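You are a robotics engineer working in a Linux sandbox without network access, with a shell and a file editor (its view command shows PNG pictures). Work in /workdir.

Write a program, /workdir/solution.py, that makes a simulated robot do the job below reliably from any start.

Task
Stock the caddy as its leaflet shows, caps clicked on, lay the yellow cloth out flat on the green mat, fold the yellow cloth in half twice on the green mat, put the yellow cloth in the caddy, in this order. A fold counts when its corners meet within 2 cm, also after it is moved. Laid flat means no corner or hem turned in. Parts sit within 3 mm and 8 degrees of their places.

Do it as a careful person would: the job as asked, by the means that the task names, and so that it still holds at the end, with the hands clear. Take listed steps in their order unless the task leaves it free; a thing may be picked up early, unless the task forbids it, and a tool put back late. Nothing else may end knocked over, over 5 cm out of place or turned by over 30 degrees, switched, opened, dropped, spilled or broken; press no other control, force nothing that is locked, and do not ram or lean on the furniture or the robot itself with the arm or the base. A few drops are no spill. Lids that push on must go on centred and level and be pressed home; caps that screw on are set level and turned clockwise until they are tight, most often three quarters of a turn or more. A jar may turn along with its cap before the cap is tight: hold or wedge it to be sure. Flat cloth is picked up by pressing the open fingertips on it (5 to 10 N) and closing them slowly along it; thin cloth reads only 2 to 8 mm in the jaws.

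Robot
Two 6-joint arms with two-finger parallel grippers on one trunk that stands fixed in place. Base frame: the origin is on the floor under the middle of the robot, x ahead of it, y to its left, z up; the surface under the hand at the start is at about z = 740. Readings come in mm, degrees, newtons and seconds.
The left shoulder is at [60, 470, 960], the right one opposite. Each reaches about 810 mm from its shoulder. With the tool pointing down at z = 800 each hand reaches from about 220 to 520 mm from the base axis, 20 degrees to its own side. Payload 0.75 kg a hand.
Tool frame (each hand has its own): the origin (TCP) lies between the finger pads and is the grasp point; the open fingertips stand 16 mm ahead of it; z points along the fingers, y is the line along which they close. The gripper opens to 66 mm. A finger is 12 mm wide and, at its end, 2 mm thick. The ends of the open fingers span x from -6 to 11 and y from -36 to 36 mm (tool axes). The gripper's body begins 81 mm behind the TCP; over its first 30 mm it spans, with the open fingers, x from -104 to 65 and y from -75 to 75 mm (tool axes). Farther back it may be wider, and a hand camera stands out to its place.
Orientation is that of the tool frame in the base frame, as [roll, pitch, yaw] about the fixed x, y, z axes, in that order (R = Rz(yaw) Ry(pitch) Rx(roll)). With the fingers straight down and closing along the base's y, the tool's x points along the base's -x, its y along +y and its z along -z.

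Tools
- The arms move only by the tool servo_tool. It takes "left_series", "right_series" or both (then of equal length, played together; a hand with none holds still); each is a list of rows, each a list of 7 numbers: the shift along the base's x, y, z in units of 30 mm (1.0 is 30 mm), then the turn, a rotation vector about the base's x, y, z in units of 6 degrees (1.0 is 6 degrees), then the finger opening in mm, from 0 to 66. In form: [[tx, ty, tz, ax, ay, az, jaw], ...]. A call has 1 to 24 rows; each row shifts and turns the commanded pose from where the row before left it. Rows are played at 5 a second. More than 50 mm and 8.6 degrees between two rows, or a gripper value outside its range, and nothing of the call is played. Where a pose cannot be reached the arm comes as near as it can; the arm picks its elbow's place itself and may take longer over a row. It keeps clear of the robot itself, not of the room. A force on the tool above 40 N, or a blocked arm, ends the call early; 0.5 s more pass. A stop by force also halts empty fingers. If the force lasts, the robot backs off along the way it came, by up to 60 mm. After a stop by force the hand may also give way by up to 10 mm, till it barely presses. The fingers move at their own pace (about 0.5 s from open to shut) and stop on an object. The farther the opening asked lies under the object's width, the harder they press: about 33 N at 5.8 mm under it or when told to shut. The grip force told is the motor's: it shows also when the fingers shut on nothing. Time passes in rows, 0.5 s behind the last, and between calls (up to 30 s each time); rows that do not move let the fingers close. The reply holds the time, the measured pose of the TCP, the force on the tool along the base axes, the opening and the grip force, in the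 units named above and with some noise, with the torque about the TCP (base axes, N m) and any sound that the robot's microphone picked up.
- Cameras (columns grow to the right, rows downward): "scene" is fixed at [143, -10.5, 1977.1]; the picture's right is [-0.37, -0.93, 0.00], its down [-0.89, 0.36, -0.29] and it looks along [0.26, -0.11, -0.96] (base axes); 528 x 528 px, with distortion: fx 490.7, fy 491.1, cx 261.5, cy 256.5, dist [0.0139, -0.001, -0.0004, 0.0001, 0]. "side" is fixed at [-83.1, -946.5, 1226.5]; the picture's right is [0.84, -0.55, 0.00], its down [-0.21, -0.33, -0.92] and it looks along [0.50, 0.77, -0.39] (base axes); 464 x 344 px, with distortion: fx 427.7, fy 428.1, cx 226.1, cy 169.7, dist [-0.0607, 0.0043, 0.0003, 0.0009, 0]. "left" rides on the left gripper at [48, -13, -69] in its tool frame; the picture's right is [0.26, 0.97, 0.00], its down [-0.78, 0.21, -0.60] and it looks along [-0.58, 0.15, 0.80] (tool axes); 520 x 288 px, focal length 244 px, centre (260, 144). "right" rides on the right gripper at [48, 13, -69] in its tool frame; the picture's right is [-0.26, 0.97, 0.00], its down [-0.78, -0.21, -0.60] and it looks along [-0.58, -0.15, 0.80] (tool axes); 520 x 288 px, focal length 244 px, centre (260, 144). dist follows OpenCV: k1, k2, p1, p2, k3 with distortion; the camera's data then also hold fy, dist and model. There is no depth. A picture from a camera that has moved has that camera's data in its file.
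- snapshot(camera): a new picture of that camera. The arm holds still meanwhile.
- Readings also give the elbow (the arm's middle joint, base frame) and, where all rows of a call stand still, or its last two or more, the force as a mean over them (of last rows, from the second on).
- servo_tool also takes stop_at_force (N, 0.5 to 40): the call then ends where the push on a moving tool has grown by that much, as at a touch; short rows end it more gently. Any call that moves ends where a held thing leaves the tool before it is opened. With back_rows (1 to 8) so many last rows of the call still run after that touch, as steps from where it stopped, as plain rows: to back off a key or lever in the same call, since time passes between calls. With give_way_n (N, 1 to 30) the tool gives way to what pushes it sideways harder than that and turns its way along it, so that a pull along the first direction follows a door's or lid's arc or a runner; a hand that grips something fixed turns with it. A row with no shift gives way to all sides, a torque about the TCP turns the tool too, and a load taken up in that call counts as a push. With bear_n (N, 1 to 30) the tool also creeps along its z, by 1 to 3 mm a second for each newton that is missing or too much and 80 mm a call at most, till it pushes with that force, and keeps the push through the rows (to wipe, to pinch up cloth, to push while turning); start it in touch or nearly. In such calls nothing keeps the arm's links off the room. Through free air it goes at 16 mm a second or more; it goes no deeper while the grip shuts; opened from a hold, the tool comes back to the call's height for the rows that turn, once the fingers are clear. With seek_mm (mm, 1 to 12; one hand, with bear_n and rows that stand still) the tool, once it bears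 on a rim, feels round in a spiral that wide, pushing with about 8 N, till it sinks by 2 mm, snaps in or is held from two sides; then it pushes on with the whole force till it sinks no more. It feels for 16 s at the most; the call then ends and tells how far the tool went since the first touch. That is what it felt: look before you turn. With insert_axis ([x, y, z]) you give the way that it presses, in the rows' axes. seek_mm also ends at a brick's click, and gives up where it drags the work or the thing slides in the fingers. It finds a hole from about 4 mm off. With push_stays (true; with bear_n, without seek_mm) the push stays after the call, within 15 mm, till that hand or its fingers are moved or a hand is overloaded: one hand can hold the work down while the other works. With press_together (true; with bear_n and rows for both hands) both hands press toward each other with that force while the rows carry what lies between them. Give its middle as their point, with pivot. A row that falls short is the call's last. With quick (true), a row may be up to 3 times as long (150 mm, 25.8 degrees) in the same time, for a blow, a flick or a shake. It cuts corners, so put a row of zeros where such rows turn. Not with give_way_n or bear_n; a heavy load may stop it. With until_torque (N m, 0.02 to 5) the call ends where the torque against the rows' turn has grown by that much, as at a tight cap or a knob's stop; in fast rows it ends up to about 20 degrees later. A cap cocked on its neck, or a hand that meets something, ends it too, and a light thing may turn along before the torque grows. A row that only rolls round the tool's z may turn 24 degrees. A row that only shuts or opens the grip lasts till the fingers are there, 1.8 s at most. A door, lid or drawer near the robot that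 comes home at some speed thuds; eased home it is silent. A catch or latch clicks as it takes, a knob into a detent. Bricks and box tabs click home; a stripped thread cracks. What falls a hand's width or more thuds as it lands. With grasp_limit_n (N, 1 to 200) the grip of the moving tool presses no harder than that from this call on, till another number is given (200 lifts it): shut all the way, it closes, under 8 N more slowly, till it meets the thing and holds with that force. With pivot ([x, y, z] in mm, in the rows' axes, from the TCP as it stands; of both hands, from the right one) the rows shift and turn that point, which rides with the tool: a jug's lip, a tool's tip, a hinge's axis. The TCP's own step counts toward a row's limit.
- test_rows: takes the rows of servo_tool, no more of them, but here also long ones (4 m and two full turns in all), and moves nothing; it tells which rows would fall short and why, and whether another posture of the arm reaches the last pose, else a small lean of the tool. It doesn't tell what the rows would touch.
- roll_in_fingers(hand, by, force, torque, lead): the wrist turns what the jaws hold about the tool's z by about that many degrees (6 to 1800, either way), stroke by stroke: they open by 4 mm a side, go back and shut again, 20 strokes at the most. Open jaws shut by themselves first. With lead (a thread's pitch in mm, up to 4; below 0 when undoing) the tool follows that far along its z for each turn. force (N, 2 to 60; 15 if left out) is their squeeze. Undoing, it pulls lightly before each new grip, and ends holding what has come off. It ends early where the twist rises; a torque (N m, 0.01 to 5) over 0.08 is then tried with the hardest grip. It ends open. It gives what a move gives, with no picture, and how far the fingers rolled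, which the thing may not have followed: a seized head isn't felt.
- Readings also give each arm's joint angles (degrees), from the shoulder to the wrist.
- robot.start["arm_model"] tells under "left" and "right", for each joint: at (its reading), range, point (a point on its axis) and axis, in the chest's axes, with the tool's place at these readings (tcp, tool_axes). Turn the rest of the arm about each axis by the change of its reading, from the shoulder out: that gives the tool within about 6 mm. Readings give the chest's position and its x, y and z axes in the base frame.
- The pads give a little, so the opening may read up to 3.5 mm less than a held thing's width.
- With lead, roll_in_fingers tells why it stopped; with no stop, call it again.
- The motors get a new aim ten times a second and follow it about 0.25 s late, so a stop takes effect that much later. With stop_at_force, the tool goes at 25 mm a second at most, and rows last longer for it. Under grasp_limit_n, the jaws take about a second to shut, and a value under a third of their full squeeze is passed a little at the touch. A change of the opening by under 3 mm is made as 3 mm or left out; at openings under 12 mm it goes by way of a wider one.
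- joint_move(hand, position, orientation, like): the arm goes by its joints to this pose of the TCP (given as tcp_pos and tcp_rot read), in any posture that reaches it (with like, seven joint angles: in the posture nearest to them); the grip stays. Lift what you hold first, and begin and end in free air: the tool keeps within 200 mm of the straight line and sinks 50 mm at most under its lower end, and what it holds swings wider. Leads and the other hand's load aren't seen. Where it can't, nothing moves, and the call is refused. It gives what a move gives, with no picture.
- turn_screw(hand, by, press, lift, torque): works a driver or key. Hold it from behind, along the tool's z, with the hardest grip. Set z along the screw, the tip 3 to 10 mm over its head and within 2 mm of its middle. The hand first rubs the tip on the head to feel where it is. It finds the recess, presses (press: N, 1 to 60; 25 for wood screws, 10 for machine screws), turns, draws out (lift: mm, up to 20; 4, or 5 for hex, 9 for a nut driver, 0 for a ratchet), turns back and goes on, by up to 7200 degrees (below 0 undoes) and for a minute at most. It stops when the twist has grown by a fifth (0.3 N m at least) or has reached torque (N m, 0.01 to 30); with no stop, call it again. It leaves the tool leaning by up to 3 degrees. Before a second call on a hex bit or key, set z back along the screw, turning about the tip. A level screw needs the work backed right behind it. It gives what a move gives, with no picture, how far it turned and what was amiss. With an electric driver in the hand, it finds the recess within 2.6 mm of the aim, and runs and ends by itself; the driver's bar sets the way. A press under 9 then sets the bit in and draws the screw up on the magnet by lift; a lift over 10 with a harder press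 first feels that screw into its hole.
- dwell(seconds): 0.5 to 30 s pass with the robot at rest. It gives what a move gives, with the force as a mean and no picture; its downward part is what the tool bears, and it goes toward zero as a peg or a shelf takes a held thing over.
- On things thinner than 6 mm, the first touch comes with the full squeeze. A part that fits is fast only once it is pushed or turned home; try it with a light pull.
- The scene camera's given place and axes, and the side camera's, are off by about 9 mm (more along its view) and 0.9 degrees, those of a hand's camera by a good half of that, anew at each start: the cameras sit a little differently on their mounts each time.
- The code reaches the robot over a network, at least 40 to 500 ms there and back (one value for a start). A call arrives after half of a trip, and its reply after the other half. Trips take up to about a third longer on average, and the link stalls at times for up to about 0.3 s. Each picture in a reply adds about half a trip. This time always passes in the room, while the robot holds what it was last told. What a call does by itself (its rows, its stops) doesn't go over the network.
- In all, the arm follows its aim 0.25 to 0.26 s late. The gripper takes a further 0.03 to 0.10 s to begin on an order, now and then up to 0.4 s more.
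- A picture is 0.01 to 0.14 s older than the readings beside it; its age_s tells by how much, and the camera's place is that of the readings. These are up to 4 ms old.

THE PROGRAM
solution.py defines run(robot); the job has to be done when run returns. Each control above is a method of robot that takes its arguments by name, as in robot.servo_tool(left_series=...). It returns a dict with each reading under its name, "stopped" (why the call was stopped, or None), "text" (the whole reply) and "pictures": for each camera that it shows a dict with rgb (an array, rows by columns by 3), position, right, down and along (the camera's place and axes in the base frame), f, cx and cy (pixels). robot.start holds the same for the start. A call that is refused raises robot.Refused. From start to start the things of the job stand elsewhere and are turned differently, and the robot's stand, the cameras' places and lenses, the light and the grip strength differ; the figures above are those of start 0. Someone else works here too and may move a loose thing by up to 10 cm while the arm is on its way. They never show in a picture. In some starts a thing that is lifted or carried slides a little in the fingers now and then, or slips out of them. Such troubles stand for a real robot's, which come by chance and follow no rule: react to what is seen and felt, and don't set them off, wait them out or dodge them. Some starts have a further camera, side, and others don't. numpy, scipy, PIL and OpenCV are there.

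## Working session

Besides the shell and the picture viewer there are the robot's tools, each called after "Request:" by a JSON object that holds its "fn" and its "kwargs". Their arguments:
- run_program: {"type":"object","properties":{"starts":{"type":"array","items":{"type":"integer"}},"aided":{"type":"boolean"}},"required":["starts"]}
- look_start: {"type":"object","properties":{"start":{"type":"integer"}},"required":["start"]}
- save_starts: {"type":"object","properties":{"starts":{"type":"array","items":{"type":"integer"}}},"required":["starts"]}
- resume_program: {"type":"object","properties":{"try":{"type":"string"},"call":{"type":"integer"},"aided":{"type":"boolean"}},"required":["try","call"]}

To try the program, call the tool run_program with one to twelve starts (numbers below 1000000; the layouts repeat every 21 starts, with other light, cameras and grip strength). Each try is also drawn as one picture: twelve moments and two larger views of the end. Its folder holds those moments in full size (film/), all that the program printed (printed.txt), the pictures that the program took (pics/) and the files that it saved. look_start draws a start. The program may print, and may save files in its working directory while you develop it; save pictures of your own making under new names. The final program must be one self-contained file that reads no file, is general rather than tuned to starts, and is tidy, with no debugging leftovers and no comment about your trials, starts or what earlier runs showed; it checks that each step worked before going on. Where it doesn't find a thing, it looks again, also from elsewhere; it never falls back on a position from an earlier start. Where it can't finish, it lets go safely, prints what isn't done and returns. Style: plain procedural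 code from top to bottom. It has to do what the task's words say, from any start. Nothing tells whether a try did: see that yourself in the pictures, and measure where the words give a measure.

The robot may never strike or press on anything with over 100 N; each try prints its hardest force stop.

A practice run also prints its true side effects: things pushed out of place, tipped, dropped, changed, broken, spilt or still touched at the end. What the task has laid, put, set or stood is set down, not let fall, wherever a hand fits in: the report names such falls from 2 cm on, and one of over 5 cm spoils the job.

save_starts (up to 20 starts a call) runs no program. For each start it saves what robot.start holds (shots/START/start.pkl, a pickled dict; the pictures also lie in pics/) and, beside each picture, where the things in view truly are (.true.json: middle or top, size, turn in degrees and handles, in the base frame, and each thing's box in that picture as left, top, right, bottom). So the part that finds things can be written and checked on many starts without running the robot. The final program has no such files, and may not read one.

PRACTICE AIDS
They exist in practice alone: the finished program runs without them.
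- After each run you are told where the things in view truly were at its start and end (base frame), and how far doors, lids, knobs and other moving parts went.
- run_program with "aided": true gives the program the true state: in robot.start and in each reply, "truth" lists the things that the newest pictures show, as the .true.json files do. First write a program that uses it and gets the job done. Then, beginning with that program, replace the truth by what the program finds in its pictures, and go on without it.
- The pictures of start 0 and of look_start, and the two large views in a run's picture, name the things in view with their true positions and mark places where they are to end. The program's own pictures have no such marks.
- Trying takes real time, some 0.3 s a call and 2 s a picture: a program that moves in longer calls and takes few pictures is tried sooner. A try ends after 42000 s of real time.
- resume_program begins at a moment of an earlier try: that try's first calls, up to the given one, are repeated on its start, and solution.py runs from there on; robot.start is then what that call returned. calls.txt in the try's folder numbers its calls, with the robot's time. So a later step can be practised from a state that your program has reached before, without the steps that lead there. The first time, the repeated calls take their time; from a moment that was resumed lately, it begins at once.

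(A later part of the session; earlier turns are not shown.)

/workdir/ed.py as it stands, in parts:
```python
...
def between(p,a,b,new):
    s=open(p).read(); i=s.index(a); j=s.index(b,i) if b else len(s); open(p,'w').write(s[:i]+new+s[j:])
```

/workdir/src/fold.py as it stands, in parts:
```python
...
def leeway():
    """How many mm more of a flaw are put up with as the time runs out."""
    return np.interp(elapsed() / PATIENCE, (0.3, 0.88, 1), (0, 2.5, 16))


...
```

View /workdir/v/a.jpg

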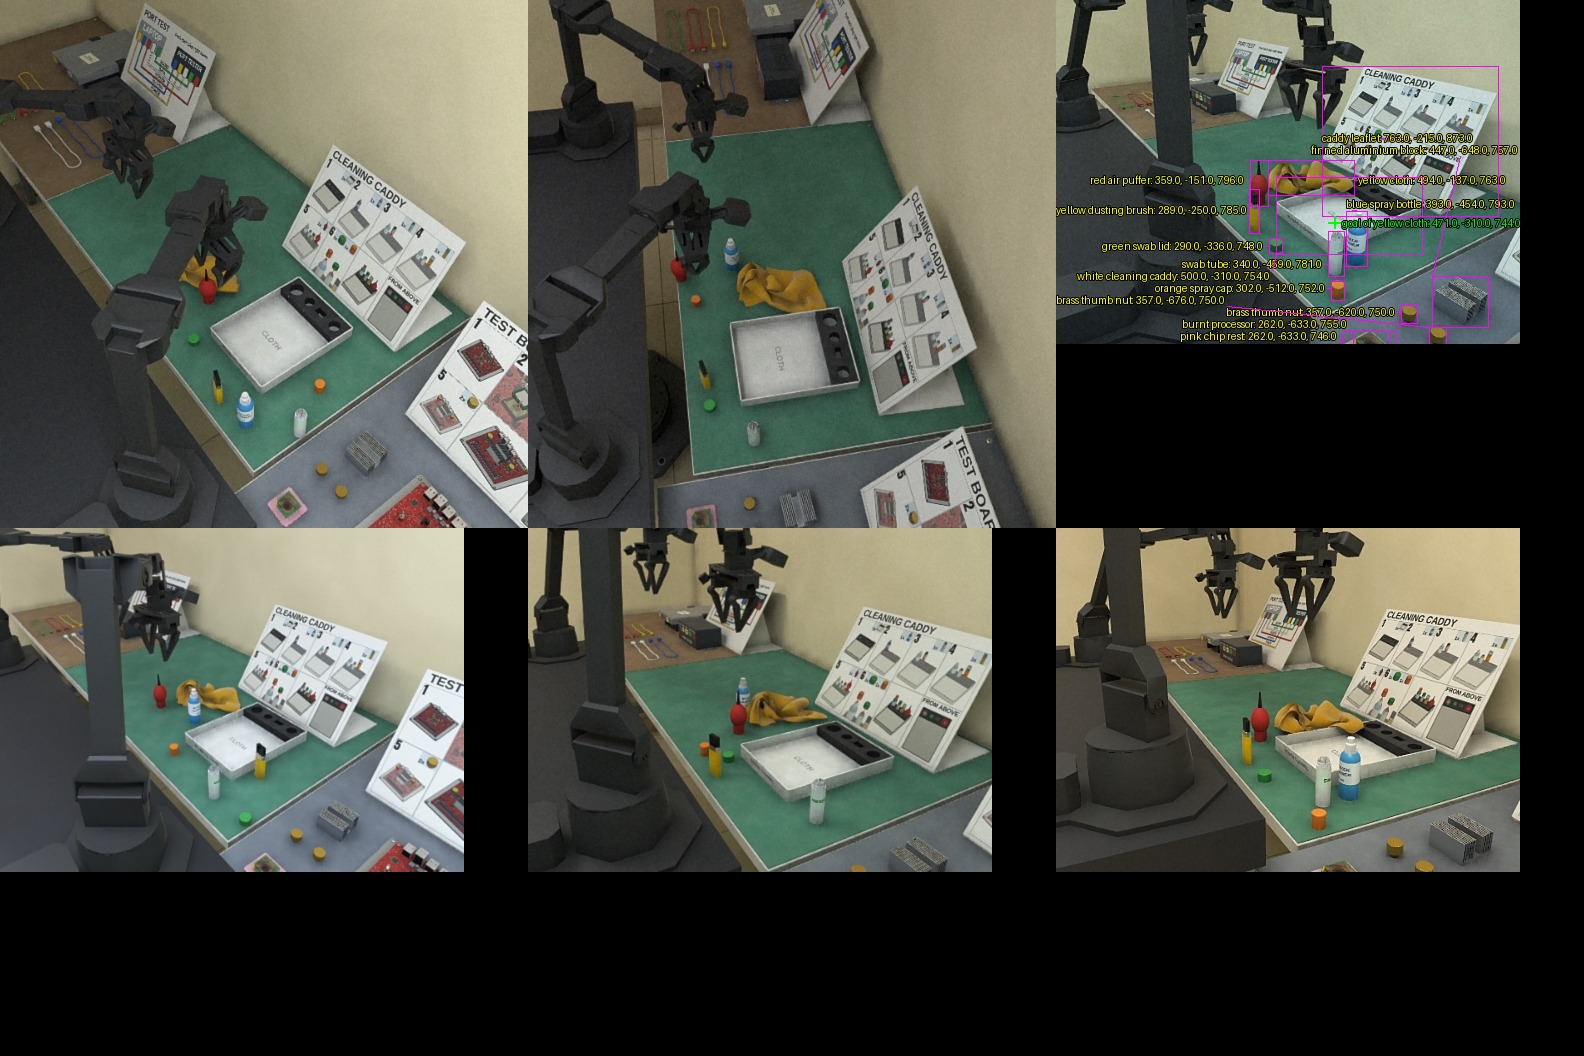

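```bash
cd /workdir && cat > /tmp/e6.py <<'E'
from ed import *
F='src/fold.py'
between(F,'''    print(f"Fold {folds} has''','def ready','''    flush = max(excess) < leeway()
    print(f"Fold {folds} {'lies flush' if flush else 'is askew'}; its edges are straight within {flaw:.0f} mm.")
    return (corners, views) if flush else None


''')
E
python3 /tmp/e6.py; python3 strip.py; awk 'length>128{print FILENAME": "FNR": "length}' final.py; grep -n -i "dbg\|truth\|LOG\|report(\|shots\|open(\|pickle\|trial\|start [0-9]" final.py; sed -n '/spreading the cloth/,$p' final.py
```

```text
2347 lines; longest 135
final.py: 1493: 135
final.py: 1704: 130
final.py: 1736: 133
final.py: 2201: 130
final.py: 2250: 135
491:    return np.sign(errors) * scale * np.sqrt(np.log1p((errors / scale)**2))
2109:    shade = np.log(ndimage.gaussian_filter(sample(view["rgb"][..., :2].mean(2), pixels), 0.8) + 5)
# ---------------------------------------------------------------- spreading the cloth

PATIENCE = 3300.0  # seconds after which nothing is begun anew


def elapsed():
    return S["reading"]["time"] - S["robot"].start["time"]


def leeway():
    """How many mm more of a flaw are put up with as the time runs out."""
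    return np.interp(elapsed() / PATIENCE, (0.3, 0.88, 1), (0, 2.5, 16))


def top_grips(hand, depth, tip, margin):
    """Pinches near a tip with both fingers well on the cloth, which take its top layer: cost, azimuth and pose of each."""
    places, grips = tip + grid(*[np.arange(-99, 100, 3)] * 2, 0), []
    for azimuth in radial(hand, tip) + np.arange(-120, 121, 15):
        ends = [side * PINCH_OPENING / 2 * towards(azimuth + 90) for side in (-1, 1)]
        costs = np.linalg.norm(places - tip, axis=1) + sum(4 * np.maximum(0, margin - depth(places + end)) for end in ends)
        for lean in range(0, 41, 10):
            pose = tip_pose(places[costs.argmin()], azimuth, lean)
            grips.append((effort(hand, pose) + lean / 4 + (costs.min() - 45) / 3, azimuth, pose))
    return [grip for grip in grips if grip[0] < 100]


def tip_costs(outline):
    """The outline's tips: index, cost, and how nearly each lies at a place that was held last (0 to 1)."""
    return [(i, cost + 25 * (outline[i, 0] < S["front"] + 6),
             max((ramp(np.linalg.norm((outline[i] - place)[:2]), 105, 75) for place in S["held"]), default=0))
            for i, cost in tips_of(outline)]


def likely_hems(outline, area):
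    """Pairs of tips, the likeliest ends of a hem first: cost and both indices.

    On a cloth that is nearly open, a short side is a hem with a fold across it, and holding that would keep the fold."""
    tips, pairs, per_mm_short = tip_costs(outline), [], 0.15 + 0.65 * ramp(area, 0.62, 0.72)
    for a, cost_a, stale_a in tips:
        for b, cost_b, stale_b in tips:
            line = outline[b] - outline[a]
            length = np.linalg.norm(line)
            if 165 < length < SIDE + 18:
                off = np.cross(np.roll(outline, -a, 0)[:(b - a) % len(outline)] - outline[a], line)[:, 2] / length
                unlike_hem = min(0.7 * off.max() - 0.15 * off.min(), 60) + per_mm_short * abs(SIDE - length)
                (least, corner), (most, _) = sorted([(cost_a, a), (cost_b, b)])
                halving = unit(outline[corner - 20] + outline[(corner + 20) % len(outline)] - 2 * outline[corner])
                diagonal = ramp(abs(halving @ line) / length, 0.88, 0.96) * ramp(least, 35, 20)
                pairs.append((unlike_hem + 1.4 * least + 0.6 * most + 40 * diagonal
                              + 60 * stale_a * stale_b + 14 * (stale_a + stale_b), a, b))
    return sorted(pairs)


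def best_pair(chart, margin):
    """Poses for both hands at the likeliest ends of a hem that they can reach, or None."""
    outline, depth, known, lowest, best = outline_of(chart), depth_map(chart), {}, 260, None
    for cost, *ends in likely_hems(outline, area_of(chart))[:10]:
        for left, right in (ends, ends[::-1]):
            along = unit(outline[right] - outline[left])
            if cost < lowest and along[1] < 0.35:
                options = []
                for (hand, side), i in zip(LEFTWARD.items(), (left, right)):
                    if (hand, i) not in known:
                        known[hand, i] = top_grips(hand, depth, outline[i], margin)
                    options.append([(grip_cost + abs(wrap(azimuth - heading(side * along))) / 6, pose)
                                    for grip_cost, azimuth, pose in known[hand, i]])
                choices = [(cost + 0.4 * (a[0] + b[0]), {"left": a[1], "right": b[1]}) for a in options[0] for b in options[1]]
                lowest, best = next((choice for choice in sorted(choices, key=lambda choice: choice[0])
                                     if choice[0] < lowest and keep_apart(choice[1])), (lowest, best))
    return best


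def best_tip(chart):
    """The pose for the one hand that best takes a tip of the cloth."""
    outline, depth = outline_of(chart), depth_map(chart)
    options = [(cost + 30 * stale + 0.7 * grip_cost + 60 * (hand == "right"), {hand: pose})
               for i, cost, stale in tip_costs(outline) for hand in HANDS
               for grip_cost, _, pose in top_grips(hand, depth, outline[i], 18)]
    if not options:
        raise Stuck("the cloth lies out of reach")
    return min(options, key=lambda option: option[0])[1]


def take_tips(poses):
    """Pinches the cloth at these poses, once more with a hand that has missed it. True if all hold it."""
    if not touch_down(poses, 6):
        return False
    close_on_cloth(poses)
    for hand, pose in poses.items():
        if not holds(hand):
            let_go([hand], PINCH_OPENING + 8, 5)
            pinch({hand: pose}, 8)
    return all(holds(hand) for hand in poses)


def trail_out(hand):
    """Lifts the cloth by the tip that one hand holds and trails it out on the mat beside the caddy. True if it did."""
    tip, R = tip_of(hand), tool_pose(hand)[1]
    start = on_mat(112, max(165, -80 - S["caddy"][1]))
    if hand == "left":
        path = [place for place, _ in trail(start + 352 * towards(81), towards(81), 320)]
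    else:
        path = [start + [60, 30, 220], start + [30, 90, 35]]
    poses = [carried(hand, place, tool_frame(radial(hand, place), 0)) for place in path]
    if not (go(hand, carried(hand, tip + 70 * UP, R), carried(hand, at(tip, TABLE + 220), R), *poses, step=32) and holds(hand)):
        return False
    S["held"] = [tip_of(hand)]
    let_go([hand])
    return True


def laying_way(direction, half):
    """The stations that lay the cloth out along a direction, within reach and clear of the stocked caddy, or None.

    They end with a short step back, lest the strip of cloth beyond the pinches be dragged under."""
    for aside in int(max(281, 146 + half)) + np.arange(0, 40, 8):
        end = on_mat(305 if direction[0] > 0 else 80, aside)
        path = [place for place, _ in trail(end, direction, 250)[:4]] + [
            end - back * direction + height * UP for back, height in ((45, 56), (0, 45), (10, 18), (14, 5))]
        way = [line_poses(place, 0, half) for place in path]
        p, R = way[-1]["right"]
        if R[2, 2] < -0.68 and clearance(GRIPPER @ R.T + p) > 11:
            return way
    return None


def undo_pinches(direction):
    """Opens the fingers while they press on the cloth and move on, which draws the pinched pleats flat again."""
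    follow({hand: [shifted(tool_pose(hand), (TABLE + 2 - tip_of(hand)[2]) * UP)] for hand in HANDS})
    press(HANDS, 3)
    follow({hand: [shifted(tool_pose(hand), 36 * direction)] for hand in HANDS},
           step=10, jaws=dict.fromkeys(HANDS, PINCH_OPENING), rest=1, push=-3 * UP)
    lift_off(HANDS)


def lay_out(middle, turn_over):
    """Lifts the cloth with both hands and lays it out, the held edge last. True if it was laid.

    Unless the cloth is turned over by this, the way that edge went is noted for smoothing it."""
    line, yaw, half = held_line()
    far, shift, stations = (line - middle) @ towards(yaw) > 0, on_mat(175, 285) - line, []
    for share in np.linspace(0, 1, 6):
        frames = {hand: blend(tool_pose(hand), (line, LEVEL_HOLD[hand]), share)[1] for hand in HANDS}
        stations.append(line_poses(line + share * shift + (60 + 270 * share**0.5) * UP, yaw * (1 - share), half, frames))
    if not carry(stations):
        return False
    stretch()
    half = held_line()[2]
    away = bool(far != turn_over and half < SIDE / 2 and laying_way(towards(0), half))
    direction, same_side_up = towards(0 if away else 180), away == far
    way = laying_way(direction, half)
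    if not (way and carry(way if same_side_up else way[:-1], 26) and all(holds(hand) for hand in HANDS)):
        return False
    S["held"] = [tip_of(hand) for hand in HANDS]
    if same_side_up:
        undo_pinches(direction)
        S["laid"] = direction
    else:
        let_go(HANDS)
    return True


def smooth(corners, direction):
    """Draws the cloth against a direction by the two corners on that side, which pulls out the hem opposite."""
    pair = sorted(sorted(corners, key=lambda corner: corner @ direction)[:2], key=lambda corner: -corner[1])
    across, strokes = unit(pair[0] - pair[1]), {}
    length = 55 if direction[0] < 0 else np.clip(corners[:, 0].min() - S["front"], 20, 55)
    for (hand, side), corner in zip(LEFTWARD.items(), pair):
        start = corner + 24 * direction - 22 * side * across
        strokes[hand] = start, start - length * direction + 10 * side * across
    slide(strokes)


def corner_tips(outline, corners):
    """The outline's points that stick out farthest towards the corners, and how far each falls short of the others."""
    tips = outline[np.argmax(outline @ (corners - corners.mean(0)).T, 0)]
    spans = np.linalg.norm(tips[:, None] - tips, axis=2).sum(1)
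    return tips, np.maximum((np.median(spans) - spans) / 1.7, np.linalg.norm(corners - tips, axis=1))


def blunt_end(outline, corner, middle):
    """The outline's point nearest to where a corner should be, and the direction from there into the cloth."""
    edge = outline[np.linalg.norm(outline - corner, axis=1).argmin()]
    return edge, unit(edge - corner + 10 * unit(middle - corner))


def rub_corner(outline, corner, middle):
    """Rubs a blunt corner inwards, which rolls out what is tucked under it, and then outwards."""
    edge, inward = blunt_end(outline, corner, middle)
    stroke = [edge + by * inward for by in (11, 2 * np.linalg.norm(edge - corner) + 28, 2)]
    slide({min(HANDS, key=lambda hand: stance(hand, stroke, radial(hand, edge))): stroke}, 4)


def iron_corner(outline, corner, middle):
    """Brushes a curled corner outwards and presses it flat, with a fingertip on either side of its crease."""
    edge, inward = blunt_end(outline, corner, middle)
    gap = np.linalg.norm(edge - corner)
    crease = corner + max(gap, 12) * inward
    run_up, height = (2 * gap + 6, 5) if gap > 9 else (20, 10)
    (cost, lean), azimuth, hand = min(
        (np.add(stance(hand, [crease, crease + run_up * inward], heading(inward) + side + by), [abs(by) / 3, 0]).tolist(),
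         heading(inward) + side + by, hand) for hand in HANDS for side in (-90, 90) for by in (0, -20, 20, -42, 42))
    pose = tip_pose(crease, azimuth, lean)
    if cost < 110 and hover({hand: shifted(pose, run_up * inward)}, 9):
        if (go(hand, *[shifted(pose, run_up * inward + z * UP) for z in (30, height)], step=26)
                and go(hand, shifted(pose, 3.5 * UP), shifted(pose, UP), step=8)):
            press([hand], 8)
        lift_off([hand])
        swing({hand: PARKED[hand]}, OPEN)


def lift_and_lay(views, middle, chart, one_handed, turn_over):
    """Takes the cloth by a hem, or else by one tip, and lays it down more open, keeping off the places held last."""
    poses = not one_handed and best_pair(chart, 12 if area_of(chart) > 0.56 else 16) or best_tip(chart)
    swing({hand: PARKED[hand] for hand in HANDS if hand not in poses})
    S["laid"] = None
    if not hover(poses, PINCH_OPENING):
        S["held"] += [pose[0] for pose in poses.values()]
    elif has_moved(views, middle, poses):
        S["held"] = []
    elif not take_tips(poses):
        S["held"] += [pose[0] for hand, pose in poses.items() if not holds(hand)]
        let_go(poses)
    elif not (lay_out(middle, turn_over) if len(poses) == 2 else trail_out(*poses)):
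        set_down(poses)
        S["held"] = []


def out_of_square(corners):
    return abs(np.linalg.norm(corners[0] - corners[2]) - np.linalg.norm(corners[1] - corners[3]))


def over_caddy(place):
    return (np.abs(to_caddy(place)[:2]) < CADDY_HIGH[:2] + 10).all()


def take_out_of_caddy(middle, attempt):
    """Pinches the cloth where it lies in the caddy, at another place with each attempt, and puts it back on the mat."""
    place = to_caddy(middle) + 60 * towards(90 + 137 * attempt)
    place = from_caddy(TRAY_MIDDLE + np.clip(place - TRAY_MIDDLE, -45, 45) * [1, 1, 0]) + 8 * UP
    poses = {"right": tip_pose(place, S["caddy"][2], 10)}
    swing({"left": PARKED["left"]})
    if hover(poses, OPEN) and pinch(poses, 10):
        go("right", shifted(tool_pose("right"), 230 * UP))
        trail_out("right")
    set_down(poses)
    S["held"] = []


def spread_cloth():
    """Lays the cloth out flat. Returns its corners, with the views that show them.

    The cloth keeps its creases. A corner that is creased under comes open only once the cloth lies the other way up."""
    S["laid"], done, misses, near_misses = None, [], 0, 0
    for attempt in range(300):
        views, middle = find_cloth()
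        chart = cloth_chart(views, middle, FLAT)
        area, outline = area_of(chart), outline_of(chart)
        corners, flaw = rectangle_of(outline)
        tips, gaps = corner_tips(outline, corners)
        strokes, ironed, gap = done.count("smooth"), done.count("iron"), gaps.max()
        shortfall, allowance = SIDE - sides_of(corners).min(), max(leeway(), np.interp(near_misses, (0, 10, 40), (0, 1, 2)))
        slack = allowance + 2 * bool(ironed)
        placed = np.abs(middle - on_mat(185, 300)).max() < 75 and to_caddy(corners)[:, 1].min() > CADDY_HIGH[1] + 8
        square = placed and shortfall < 9 + slack and out_of_square(corners) < 20 + allowance
        sharp = max(flaw, gap) < 7.5 + allowance
        flat = square and sharp and sides_of(tips).min() > SIDE - 11 - slack
        if flat and ironed:
            print(f"The cloth lies flat, with its corners within {gap:.0f} mm of a square's.")
            return corners, views
        if elapsed() > 1.05 * PATIENCE:
            break
        near_misses += area > 0.94
        spread_out = area > 0.9 and shortfall < 12 and (strokes or S["laid"] is None or flat)
        can_smooth = S["laid"] is not None and shortfall < 80 and gap < 45 and area > (0.7, 0.88, 0.88, 2)[strokes]
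        if spread_out and gap > 11 and done.count("rub") < 2 + (gap > 22) and not ironed:
            rub_corner(outline, corners[gaps.argmax()], middle)
            done.append("rub")
        elif spread_out and gap < 24 and ironed < 1 + (gap < 11 and not (sharp and can_smooth)):
            for i in np.flatnonzero((gaps > 5.5) | (np.arange(4) == np.argmax(corners @ towards(135)))):
                iron_corner(outline, corners[i], middle)
            done.append("iron")
        elif can_smooth and (sharp or not (square and ironed)):
            smooth(np.where(gaps[:, None] > 24, tips, corners), S["laid"] * (-1)**strokes)
            done.append("smooth")
        elif over_caddy(middle):
            take_out_of_caddy(middle, attempt)
        else:
            misses = 0 if area > 0.58 else misses + 1
            chart = chart if area > 0.78 else cloth_chart(views, middle, HEAPED)
            one_handed = area < 0.4 and not S["held"] or misses % 7 == 6
            lift_and_lay(views, middle, chart, one_handed, "rub" in done and gap > 11)
            done = []
    raise Stuck("the cloth could not be laid out flat")


# ---------------------------------------------------------------- folding the cloth and putting it away

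END_OPENING, SCOOP_OPENING = 56.0, 36.0


def side_of(corners, azimuth):
    """The middle of the side that faces an azimuth, and the direction from there into the cloth."""
    middles = (corners + np.roll(corners, -1, 0)) / 2
    i = np.argmax(middles @ towards(azimuth))
    return middles[i], unit(middles[i - 2] - middles[i])


def into_caddy(view):
    """The view with the caddy's walls left out, and with its pale floor standing in for the mat."""
    feet = from_caddy(np.array([[-1, -1, 0], [1, -1, 0], [1, 1, 0], [-1, 1, 0]]) * (CADDY_HIGH - 2))
    walls = [np.vstack([ends, ends + CADDY_HIGH[2] * UP]) for ends in np.stack([feet, np.roll(feet, 1, 0)], 1)]
    return dict(blanked(view, walls, 2), maps={"mat": colour_map(view, "pale")})


def overshoot(corners):
    """How far the second fold, if it has just been made, has carried the upper corners past the lower ones."""
    if "lower corner" not in S:
        return 0
    corner, along = S.pop("lower corner")
    return (corner - corners[np.linalg.norm(corners - corner, axis=1).argmin()]) @ along


def top_layer_lag(corners):
    """Looks closely at the pad's loose corners. Returns how far the top one lies within the layers under it.

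    The top layer is the plain surface that ends at the pad's outline or at the shadow under its own hem."""
    i, steps = np.argmax(corners @ towards(45)), np.arange(-55, 20.0)
    corner, axes = corners[i] + 12 * UP, [unit(corners[i] - corners[i - k]) for k in (1, 3)]
    view = peer_at(corner - 18 * sum(axes), [0, -1, -2])
    pixels = project(view, corner + steps[:, None, None] * axes[0] + steps[:, None] * axes[1])
    cloth = sample(colour_map(view, "cloth"), pixels) > 0.4
    shade = np.log(ndimage.gaussian_filter(sample(view["rgb"][..., :2].mean(2), pixels), 0.8) + 5)
    plain = ndimage.binary_opening(cloth & (ndimage.grey_closing(shade, 9) - shade < 0.06), np.ones((9, 9)))
    if not plain.any():
        return np.inf
    top, all_layers = np.argwhere(largest_patch(plain)), np.argwhere(cloth)
    tip = top[top.sum(1).argmax()]
    return np.linalg.norm(all_layers[(all_layers > tip - 25).all(1)].max(0) - tip)


def see_folded(folds):
    """Looks at the cloth. Returns its corners and the views if it lies folded so many times with its edges flush."""
    views, middle = find_cloth()
    height = 2 + 4 * folds
    if over_caddy(middle):
        views, height = [into_caddy(view) for view in views], height + TRAY_MIDDLE[2]
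    corners, flaw = rectangle_of(outline_of(cloth_chart(views, middle, (height,))))
    sides = np.sort(sides_of(corners)) - SIDE / np.array([2, 2, folds, folds])
    if folds == 1:
        excess = flaw - 7.8, -8 - sides.min(), sides[1] - 9, sides[3] - 14
    else:
        excess = flaw - 14, -13 - sides.min(), sides.max() - 16, overshoot(corners) - 14.5
    flush = max(excess) < leeway()
    print(f"Fold {folds} {'lies flush' if flush else 'is askew'}; its edges are straight within {flaw:.0f} mm.")
    return (corners, views) if flush else None


def ready(poses, opening, corners, views):
    """Brings these hands over their poses. True if they have got there and the cloth still lies where it was seen."""
    swing({hand: PARKED[hand] for hand in HANDS if hand not in poses})
    return hover(poses, opening) and not has_moved(views, corners.mean(0), poses)


def fold_first(corners, views):
    """Pinches the middles of both side hems, so that the halves hang together, and lays them down. True if laid."""
    poses = {}
    for hand, side in LEFTWARD.items():
        edge, inward = side_of(corners, 90 * side)
        place = edge + 14 * inward + 0.7 * towards(0)
        poses[hand] = tip_pose(place, heading(inward), stance(hand, [place], heading(inward), GRIPPER)[1])
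    if not ready(poses, PINCH_OPENING, corners, views):
        return False
    if not pinch(poses):
        let_go(HANDS)
        return False
    line, yaw, half = held_line()
    end = at([S["front"] + 48, max(0.4 * S["front"] + 16, S["caddy"][1] + 290)], TABLE)
    way = [line_poses(place, 0, half + 1, {hand: turn([0, -tilt, 0]) @ LEVEL_HOLD[hand] for hand in HANDS})
           for place, tilt in trail(end, towards(180), 125, 20, 70)]
    level = {hand: turn(yaw * UP) @ LEVEL_HOLD[hand] for hand in HANDS}
    laid = (carry([line_poses(line + height * UP, yaw, half + 1, level) for height in (80, 165)] + way[:1], 24)
            and carry(way[1:], 20) and all(holds(hand) for hand in HANDS))
    if laid:
        S["held"] = [tip_of(hand) for hand in HANDS]
        let_go(HANDS)
    else:
        set_down(HANDS)
    return laid


def end_grip(end, along):
    """For the left hand's pinch across the middle of the strip's end: its cost, its lean and its pose.

    The inner finger stands on the cloth, and a slight tilt brings the outer one down on the mat."""
    across = np.cross(along, UP)
    place = end + 18 * along + 6 * across
    cost, lean = min((lean + effort("left", tip_pose(place, heading(across), lean)), lean) for lean in range(0, 36, 5))
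    p, R = tip_pose(place + 2 * UP, heading(across), lean)
    return cost, lean, pose_with(FINGERTIP, p + R @ FINGERTIP, turn(4.5 * across) @ R)


def take_end(pose, along):
    """Pins both layers with the inner finger and sweeps their hems up against it with the outer one. True if they are held."""
    if touch_down({"left": pose}, 2):
        shift_with_fingers("left", 20 * along - UP, np.arange(SHUT, END_OPENING - 3, 4)[::-1], grasp_limit_n=200)
        still(["left"], [SHUT] * 2)
    if not holds("left"):
        let_go(["left"])
    return holds("left")


def fold_second(corners, views):
    """Takes the strip's right end by both hems and turns it over onto the left end. True if turned."""
    (end, along), far = side_of(corners, -90), side_of(corners, 90)[0]
    across = np.cross(along, UP)
    cost, lean, pose = end_grip(end, along)
    if cost > 150 or not ready({"left": pose}, END_OPENING, corners, views) or not take_end(pose, along):
        return False
    start = at(tip_of("left"), TABLE)
    goal = far - 27 * along + ((start - end) @ across + 4) * across
    # Too much lean would bring the tilted hand in line with the forearm, where the wrist cannot follow.
    arc = [carried("left", start + share * (goal - start) + height * UP,
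                   turn(-tilt * across) @ turn(max(0, lean - 8) * min(1, 3 * share) * along) @ pose[1])
           for share, height, tilt in ((0.08, 40, 10), (0.28, 72, 25), (0.5, 80, 40), (0.72, 66, 50), (0.9, 38, 50), (1, 20, 50))]
    bared = np.array([end + a * along + b * across for a in range(10, 46, 5) for b in range(-55, 56, 10)])
    both = go("left", *arc[:3], step=18) and holds("left") and shows_cloth(bared) < 0.15
    if not (both and go("left", *arc[3:], step=18) and go("left", arc[-1]) and holds("left")):
        go("left", *arc[2::-1], shifted(pose, 14 * UP), step=18)
        let_go(["left"])
        return False
    shift_with_fingers("left", -20 * tool_pose("left")[1][:, 1], (11, 21, 31, 41))
    go("left", shifted(tool_pose("left"), 55 * along), step=12)
    lift_off(["left"])
    S["lower corner"], S["held"] = (max(corners, key=lambda corner: corner @ (across - along)), along), []
    return True


def tilted(azimuth, tilt):
    """Fingers one above the other, tilted from straight down towards an azimuth, with the motor to the right of it."""
    return turn(tilt * towards(azimuth - 90)) @ tool_frame(azimuth - 90, 0)


def scoop(corners, views):
    """Slips the right hand's lower finger just under the folded edge and takes all four layers. True if it holds them."""
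    edge, inward = side_of(corners, -90)
    lower = FINGERTIP + [0, -SCOOP_OPENING / 2, 0]
    S["askew"] = min(range(0, -33, -8), key=lambda by: -by / 3 + effort(
        "right", pose_with(lower, edge + 12 * inward, tilted(heading(inward) + by, 50))))
    R = tilted(heading(inward) + S["askew"], 50)
    poses = {"right": pose_with(lower, edge - 10 * inward, R)}
    p = poses["right"][0]
    if clearance(GRIPPER @ R.T + p) < 4 or not ready(poses, SCOOP_OPENING, corners, views):
        return False
    for bite in (6.5, 11) if touch_down(poses, 3) else ():
        for _ in range(2):
            p, R = tool_pose("right")
            go("right", (p + (edge + bite * inward - p - R @ lower) * [1, 1, 0], R), step=8, push=-0.5 * UP)
        if close_on_cloth(poses) and reading("right", "gripper_width") > 3.1:
            return True
        still(poses, np.linspace(12, SCOOP_OPENING, 4))
    let_go(poses)
    return False


def draw_into_caddy(views):
    """Trails the held pad over the caddy's wall and lays it on the floor inside. True if it was held to the end."""
    caddy, score = search_caddy(views[0], S["caddy"], 120)
    if score > 0.7 and np.linalg.norm((caddy - S["caddy"])[:2]) > 14:
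        S["caddy"] = caddy
    tip, azimuth = tip_of("right"), S["caddy"][2] + 90
    stations = [(tip - 25 * towards(azimuth) + 20 * UP, 50)] + [
        (from_caddy(np.array([TRAY_MIDDLE[0], y, height])), tilt)
        for y, height, tilt in ((min(to_caddy(tip)[1] - 110, 150), 72, 48), (10, 72, 42), (-25, 58, 36), (-52, 38, 30), (-64, 24, 30))]
    way = [carried("right", place, turn(-10 * towards(azimuth) * (i > 1)) @ tilted(azimuth + S["askew"], tilt))
           for i, (place, tilt) in enumerate(stations)]
    done = go("right", *way[:2], step=20)
    done = done and go("right", *way[2:], step=16) and holds("right")
    if done:
        let_go(["right"], 24)
    else:
        set_down(["right"])
    return done


def lies_in_caddy(corners):
    return (np.abs(to_caddy(corners) - TRAY_MIDDLE)[:, :2] < TRAY_HALF + 5).all()


def put_in_caddy(corners, views):
    return lies_in_caddy(corners) or scoop(corners, views) and draw_into_caddy(views)


def again_until(step, seen, look_again):
    """Tries a step on the cloth as it was seen, and while it fails, on the cloth as it is seen anew. True if it worked."""
    for _ in range(3):
        if not seen or step(*seen):
            return bool(seen)
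        seen = look_again()
    return False


def lies_neatly_in_caddy():
    seen = see_folded(2)
    if not (seen and lies_in_caddy(seen[0])):
        return False
    lag = top_layer_lag(seen[0])
    print(f"The cloth lies in the caddy; its top corner is seen {lag:.0f} mm within its outline.")
    return lag < 21.5 + min(leeway(), 2)


def stow_cloth():
    """Lays the cloth flat, folds it twice and puts it in the caddy; begins anew if a fold turns out askew."""
    while not (again_until(fold_first, spread_cloth(), spread_cloth)
               and again_until(fold_second, see_folded(1), lambda: see_folded(1))
               and again_until(put_in_caddy, see_folded(2), lambda: see_folded(2))
               and lies_neatly_in_caddy()):
        if elapsed() > 0.93 * PATIENCE:
            raise Stuck("the cloth could not be folded with its corners meeting and put in the caddy")
        print("The cloth is laid out anew.")


# ---------------------------------------------------------------- the job

def prepare():
    """Finds the caddy, calibrates both arms and the scene camera on it, and finds the parts."""
    S["aside"] = plan_aside(look("scene")["t"])
    for unsure, needed in ((135, 3), (210, 3), (330, 2)):
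        first_sight(overview(), (520.0, -150.0, 0.0), 330)
        views = []
        for hand in ("right", "left"):
            seen, fitting = calibrate(hand, unsure * (hand == "right"))
            if fitting < needed:
                break
            views += seen + survey(hand)
            swing({hand: PARKED[hand]})
        else:
            S["leaflet"] = S["caddy"][0] + 158
            learn_scene()
            return note_parts(views)
    raise Stuck("the caddy was not found")


def draw_back():
    """Sets down whatever a hand still holds, and takes both hands clear."""
    for hand in HANDS:
        if reading(hand, "grasp_force") > 3 and reading(hand, "gripper_width") > SHUT + 0.6:
            p, R = tool_pose(hand)
            go(hand, (at(p, TABLE + 25), R), step=10, stop_at_force=10)
            still([hand], [min(reading(hand, "gripper_width") + 20, OPEN)])
        rise(hand, 930)
    swing(PARKED, OPEN)


def run(robot):
    begin(robot)
    try:
        prepare()
        for name in PROFILES:
            stock(name)
        rise("right", 930)
        stow_cloth()
        print("The caddy is stocked, and the cloth lies folded in it.")
    except (Stuck, ValueError) as problem:
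        left_over = [name for name in PROFILES if name not in S["seated"]] + ["cloth"]
        print(f"Not finished: {problem}. Not done: {', '.join(left_over)}.")
    try:
        draw_back()
    except Stuck as problem:
        print(f"The hands could not be drawn back: {problem}.")
```

```bash
cd /workdir && ls && awk 'length>128 {print FILENAME": "FNR": "length}' src/*.py
```

```text
b.sh
build.py
cal1.pkl
cal1.py
cal2.py
cal3.py
cq.py
cr.py
cs.py
cv.py
dev.py
devlog.py
e1.py
e2.py
e3.py
e4.py
e5.py
e6.py
e7.py
ed.py
err.txt
exp
fake.py
final.py
fing.py
fing2.py
flat.pkl
fold1.pkl
fz.py
kc.py
kz.py
lint.py
lv.py
m2.py
mkcal.py
mont.py
ms.py
nf.py
offl.py
ov.py
pads.pkl
padviews.pkl
pics
pol.py
reg.py
replay.py
rs.py
runs
sh.py
shots
solution.py
src
src_050
src_053
src_059
src_062
src_pre063
start0
strip.py
surveys.pkl
t1.py
t10.py
t100.py
t101.py
t102.py
t103.py
t104.py
t11.py
t12.py
t13.py
t14.py
t15.py
t16.py
t17.py
t18.py
t19.py
t2.py
t20.py
t21.py
t22.py
t23.py
t24.py
t25.py
t26.py
t27.py
t28.py
t29.py
t3.py
t30.py
t31.py
t32.py
t33.py
t34.py
t4.py
t40.py
t41.py
t42.py
t43.py
t44.py
t45.py
t46.py
t47.py
t48.py
t49.py
t5.py
t50.py
t51.py
t52.py
t53.py
t54.py
t55.py
t56.py
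t57.py
t58.py
t59.py
t6.py
t60.py
t61.py
t62.py
t63.py
t64.py
t65.py
t66.py
t67.py
t68.py
t69.py
t7.py
t70.py
t71.py
t72.py
t73.py
t74.py
t75.py
t76.py
t77.py
t78.py
t79.py
t8.py
t80.py
t81.py
t82.py
t83.py
t84.py
t85.py
t86.py
t87.py
t88.py
t89.py
t9.py
t90.py
t91.py
t92.py
t93.py
t94.py
t95.py
t96.py
t97.py
t98.py
t99.py
two.sh
v
v.sh
src/calib.py: 265: 170
src/cloth.py: 77: 135
src/cloth.py: 292: 130
src/cloth.py: 326: 133
src/fold.py: 271: 160
src/fold.py: 363: 148
src/fold.py: 438: 130
src/fold.py: 470: 152
src/fold.py: 494: 135
src/stock.py: 298: 141
src/stock.py: 398: 136
```

```bash
cd /workdir && cat src/head.txt src/main.py && grep -n "done = " src/*.py
```

```text
"""Stocks the cleaning caddy, then lays the cloth out flat, folds it twice and puts it in the caddy.

Both arms and their cameras are first calibrated on the caddy. Each part is found by its colours and outline, and is
steered into its seat under the eye of both hand cameras. The cloth is lifted and laid down until its outline is a
square with sharp corners. Each fold is looked at before the next step, and one that is askew is done anew.
"""


# ---------------------------------------------------------------- the job

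def prepare():
    """Finds the caddy, calibrates both arms and the scene camera on it, and finds the parts."""
    S["aside"] = plan_aside(look("scene")["t"])
    for unsure, needed in ((135, 3), (210, 3), (330, 2)):
        first_sight(overview(), (520.0, -150.0, 0.0), 330)
        views = []
        for hand in ("right", "left"):
            seen, fitting = calibrate(hand, unsure * (hand == "right"))
            if fitting < needed:
                break
            views += seen + survey(hand)
            swing({hand: PARKED[hand]})
        else:
            S["leaflet"] = S["caddy"][0] + 158
            learn_scene()
            return note_parts(views)
    raise Stuck("the caddy was not found")


def draw_back():
    """Sets down whatever a hand still holds, and takes both hands clear."""
    for hand in HANDS:
        if reading(hand, "grasp_force") > 3 and reading(hand, "gripper_width") > SHUT + 0.6:
            p, R = tool_pose(hand)
            go(hand, (at(p, TABLE + 25), R), step=10, stop_at_force=10)
            still([hand], [min(reading(hand, "gripper_width") + 20, OPEN)])
        rise(hand, 930)
    swing(PARKED, OPEN)


def run(robot):
    begin(robot)
    try:
        prepare()
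        for name in PROFILES:
            stock(name)
        rise("right", 930)
        stow_cloth()
        print("The caddy is stocked, and the cloth lies folded in it.")
    except (Stuck, ValueError) as problem:
        left_over = [name for name in PROFILES if name not in S["seated"]] + ["cloth"]
        print(f"Not finished: {problem}. Not done: {', '.join(left_over)}.")
    try:
        draw_back()
    except Stuck as problem:
        print(f"The hands could not be drawn back: {problem}.")
src/cloth.py:308:        done = follow({hand: [shifted(tool_pose(hand), 7 * side * towards(yaw + 90))] for hand, side in LEFTWARD.items()})
src/fold.py:301:            done = []
src/fold.py:497:    done = go("right", *way[:2], step=20)
src/fold.py:499:    done = done and go("right", *way[2:], step=16) and holds("right")
src/stock.py:494:        done = got and set_part(name, *got)
```

```bash
cd /workdir && sed -n 485,510p src/fold.py && python3 strip.py solution.py && python3 lint.py solution.py && wc -l solution.py && awk 'length>128 {print FILENAME": "FNR": "length}' solution.py && grep -n "devlog\|pickle\|open(\|truth\|imwrite" solution.py
```

```text
def draw_into_caddy(views):
    """Trails the held pad over the caddy's wall and lays it on the floor inside. True if it was held to the end."""
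    caddy, score = search_caddy(views[0], S["caddy"], 120)
    dbg("  caddy", caddy - S["caddy"], round(score, 2))
    if score > 0.7 and np.linalg.norm((caddy - S["caddy"])[:2]) > 14:
        S["caddy"] = caddy
    tip, azimuth = tip_of("right"), S["caddy"][2] + 90
    stations = [(tip - 25 * towards(azimuth) + 20 * UP, 50)] + [
        (from_caddy(np.array([TRAY_MIDDLE[0], y, height])), tilt)
        for y, height, tilt in ((min(to_caddy(tip)[1] - 110, 150), 72, 48), (10, 72, 42), (-25, 58, 36), (-52, 38, 30), (-64, 24, 30))]
    way = [carried("right", place, turn(-10 * towards(azimuth) * (i > 1)) @ tilted(azimuth + S["askew"], tilt))
           for i, (place, tilt) in enumerate(stations)]
    done = go("right", *way[:2], step=20)
    shots(); report("hang")
    done = done and go("right", *way[2:], step=16) and holds("right")
    shots(); report("laid"); dbg("  tip", to_caddy(tip_of("right")))
    if done:
        let_go(["right"], 24)
    else:
        set_down(["right"])
    return done


def lies_in_caddy(corners):
    return (np.abs(to_caddy(corners) - TRAY_MIDDLE)[:, :2] < TRAY_HALF + 5).all()

2347 lines; longest 135
unused ['run']
duplicates []
2346 solution.py
solution.py: 1493: 135
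solution.py: 1704: 130
solution.py: 1736: 133
solution.py: 2201: 130
solution.py: 2250: 135
```

```bash
cd /workdir && for n in 1493 1704 1736 2201 2250; do sed -n "$((n-1)),$((n+1))p" solution.py; echo ---; done
```

```text
    contour = max(cv2.findContours(chart[0].astype(np.uint8), cv2.RETR_EXTERNAL, cv2.CHAIN_APPROX_NONE)[0], key=len)
    points = chart[1] + CELL * np.c_[ndimage.gaussian_filter1d(contour[::-1, 0] + 0.0, 1, axis=0, mode="wrap"), np.zeros(len(contour))]
    way = np.r_[0, np.cumsum(np.linalg.norm(np.diff(points, axis=0), axis=1))]
---
        if touch_down(starts, force):
            follow({hand: [shifted(tool_pose(hand), place - strokes[hand][0]) for place in strokes[hand][1:]] for hand in starts},
                   step=8, push=-force * UP)
---
def line_poses(middle, yaw, half, frames=LEVEL_HOLD):
    """Poses for both hands at the ends of a line (its middle, the yaw square to it, half its length), tipped clear of each other."""
    for by in range(0, 46, 3):
---
                   turn(-tilt * across) @ turn(max(0, lean - 8) * min(1, 3 * share) * along) @ pose[1])
           for share, height, tilt in ((0.08, 40, 10), (0.28, 72, 25), (0.5, 80, 40), (0.72, 66, 50), (0.9, 38, 50), (1, 20, 50))]
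    bared = np.array([end + a * along + b * across for a in range(10, 46, 5) for b in range(-55, 56, 10)])
---
        (from_caddy(np.array([TRAY_MIDDLE[0], y, height])), tilt)
        for y, height, tilt in ((min(to_caddy(tip)[1] - 110, 150), 72, 48), (10, 72, 42), (-25, 58, 36), (-52, 38, 30), (-64, 24, 30))]
    way = [carried("right", place, turn(-10 * towards(azimuth) * (i > 1)) @ tilted(azimuth + S["askew"], tilt))
---
```

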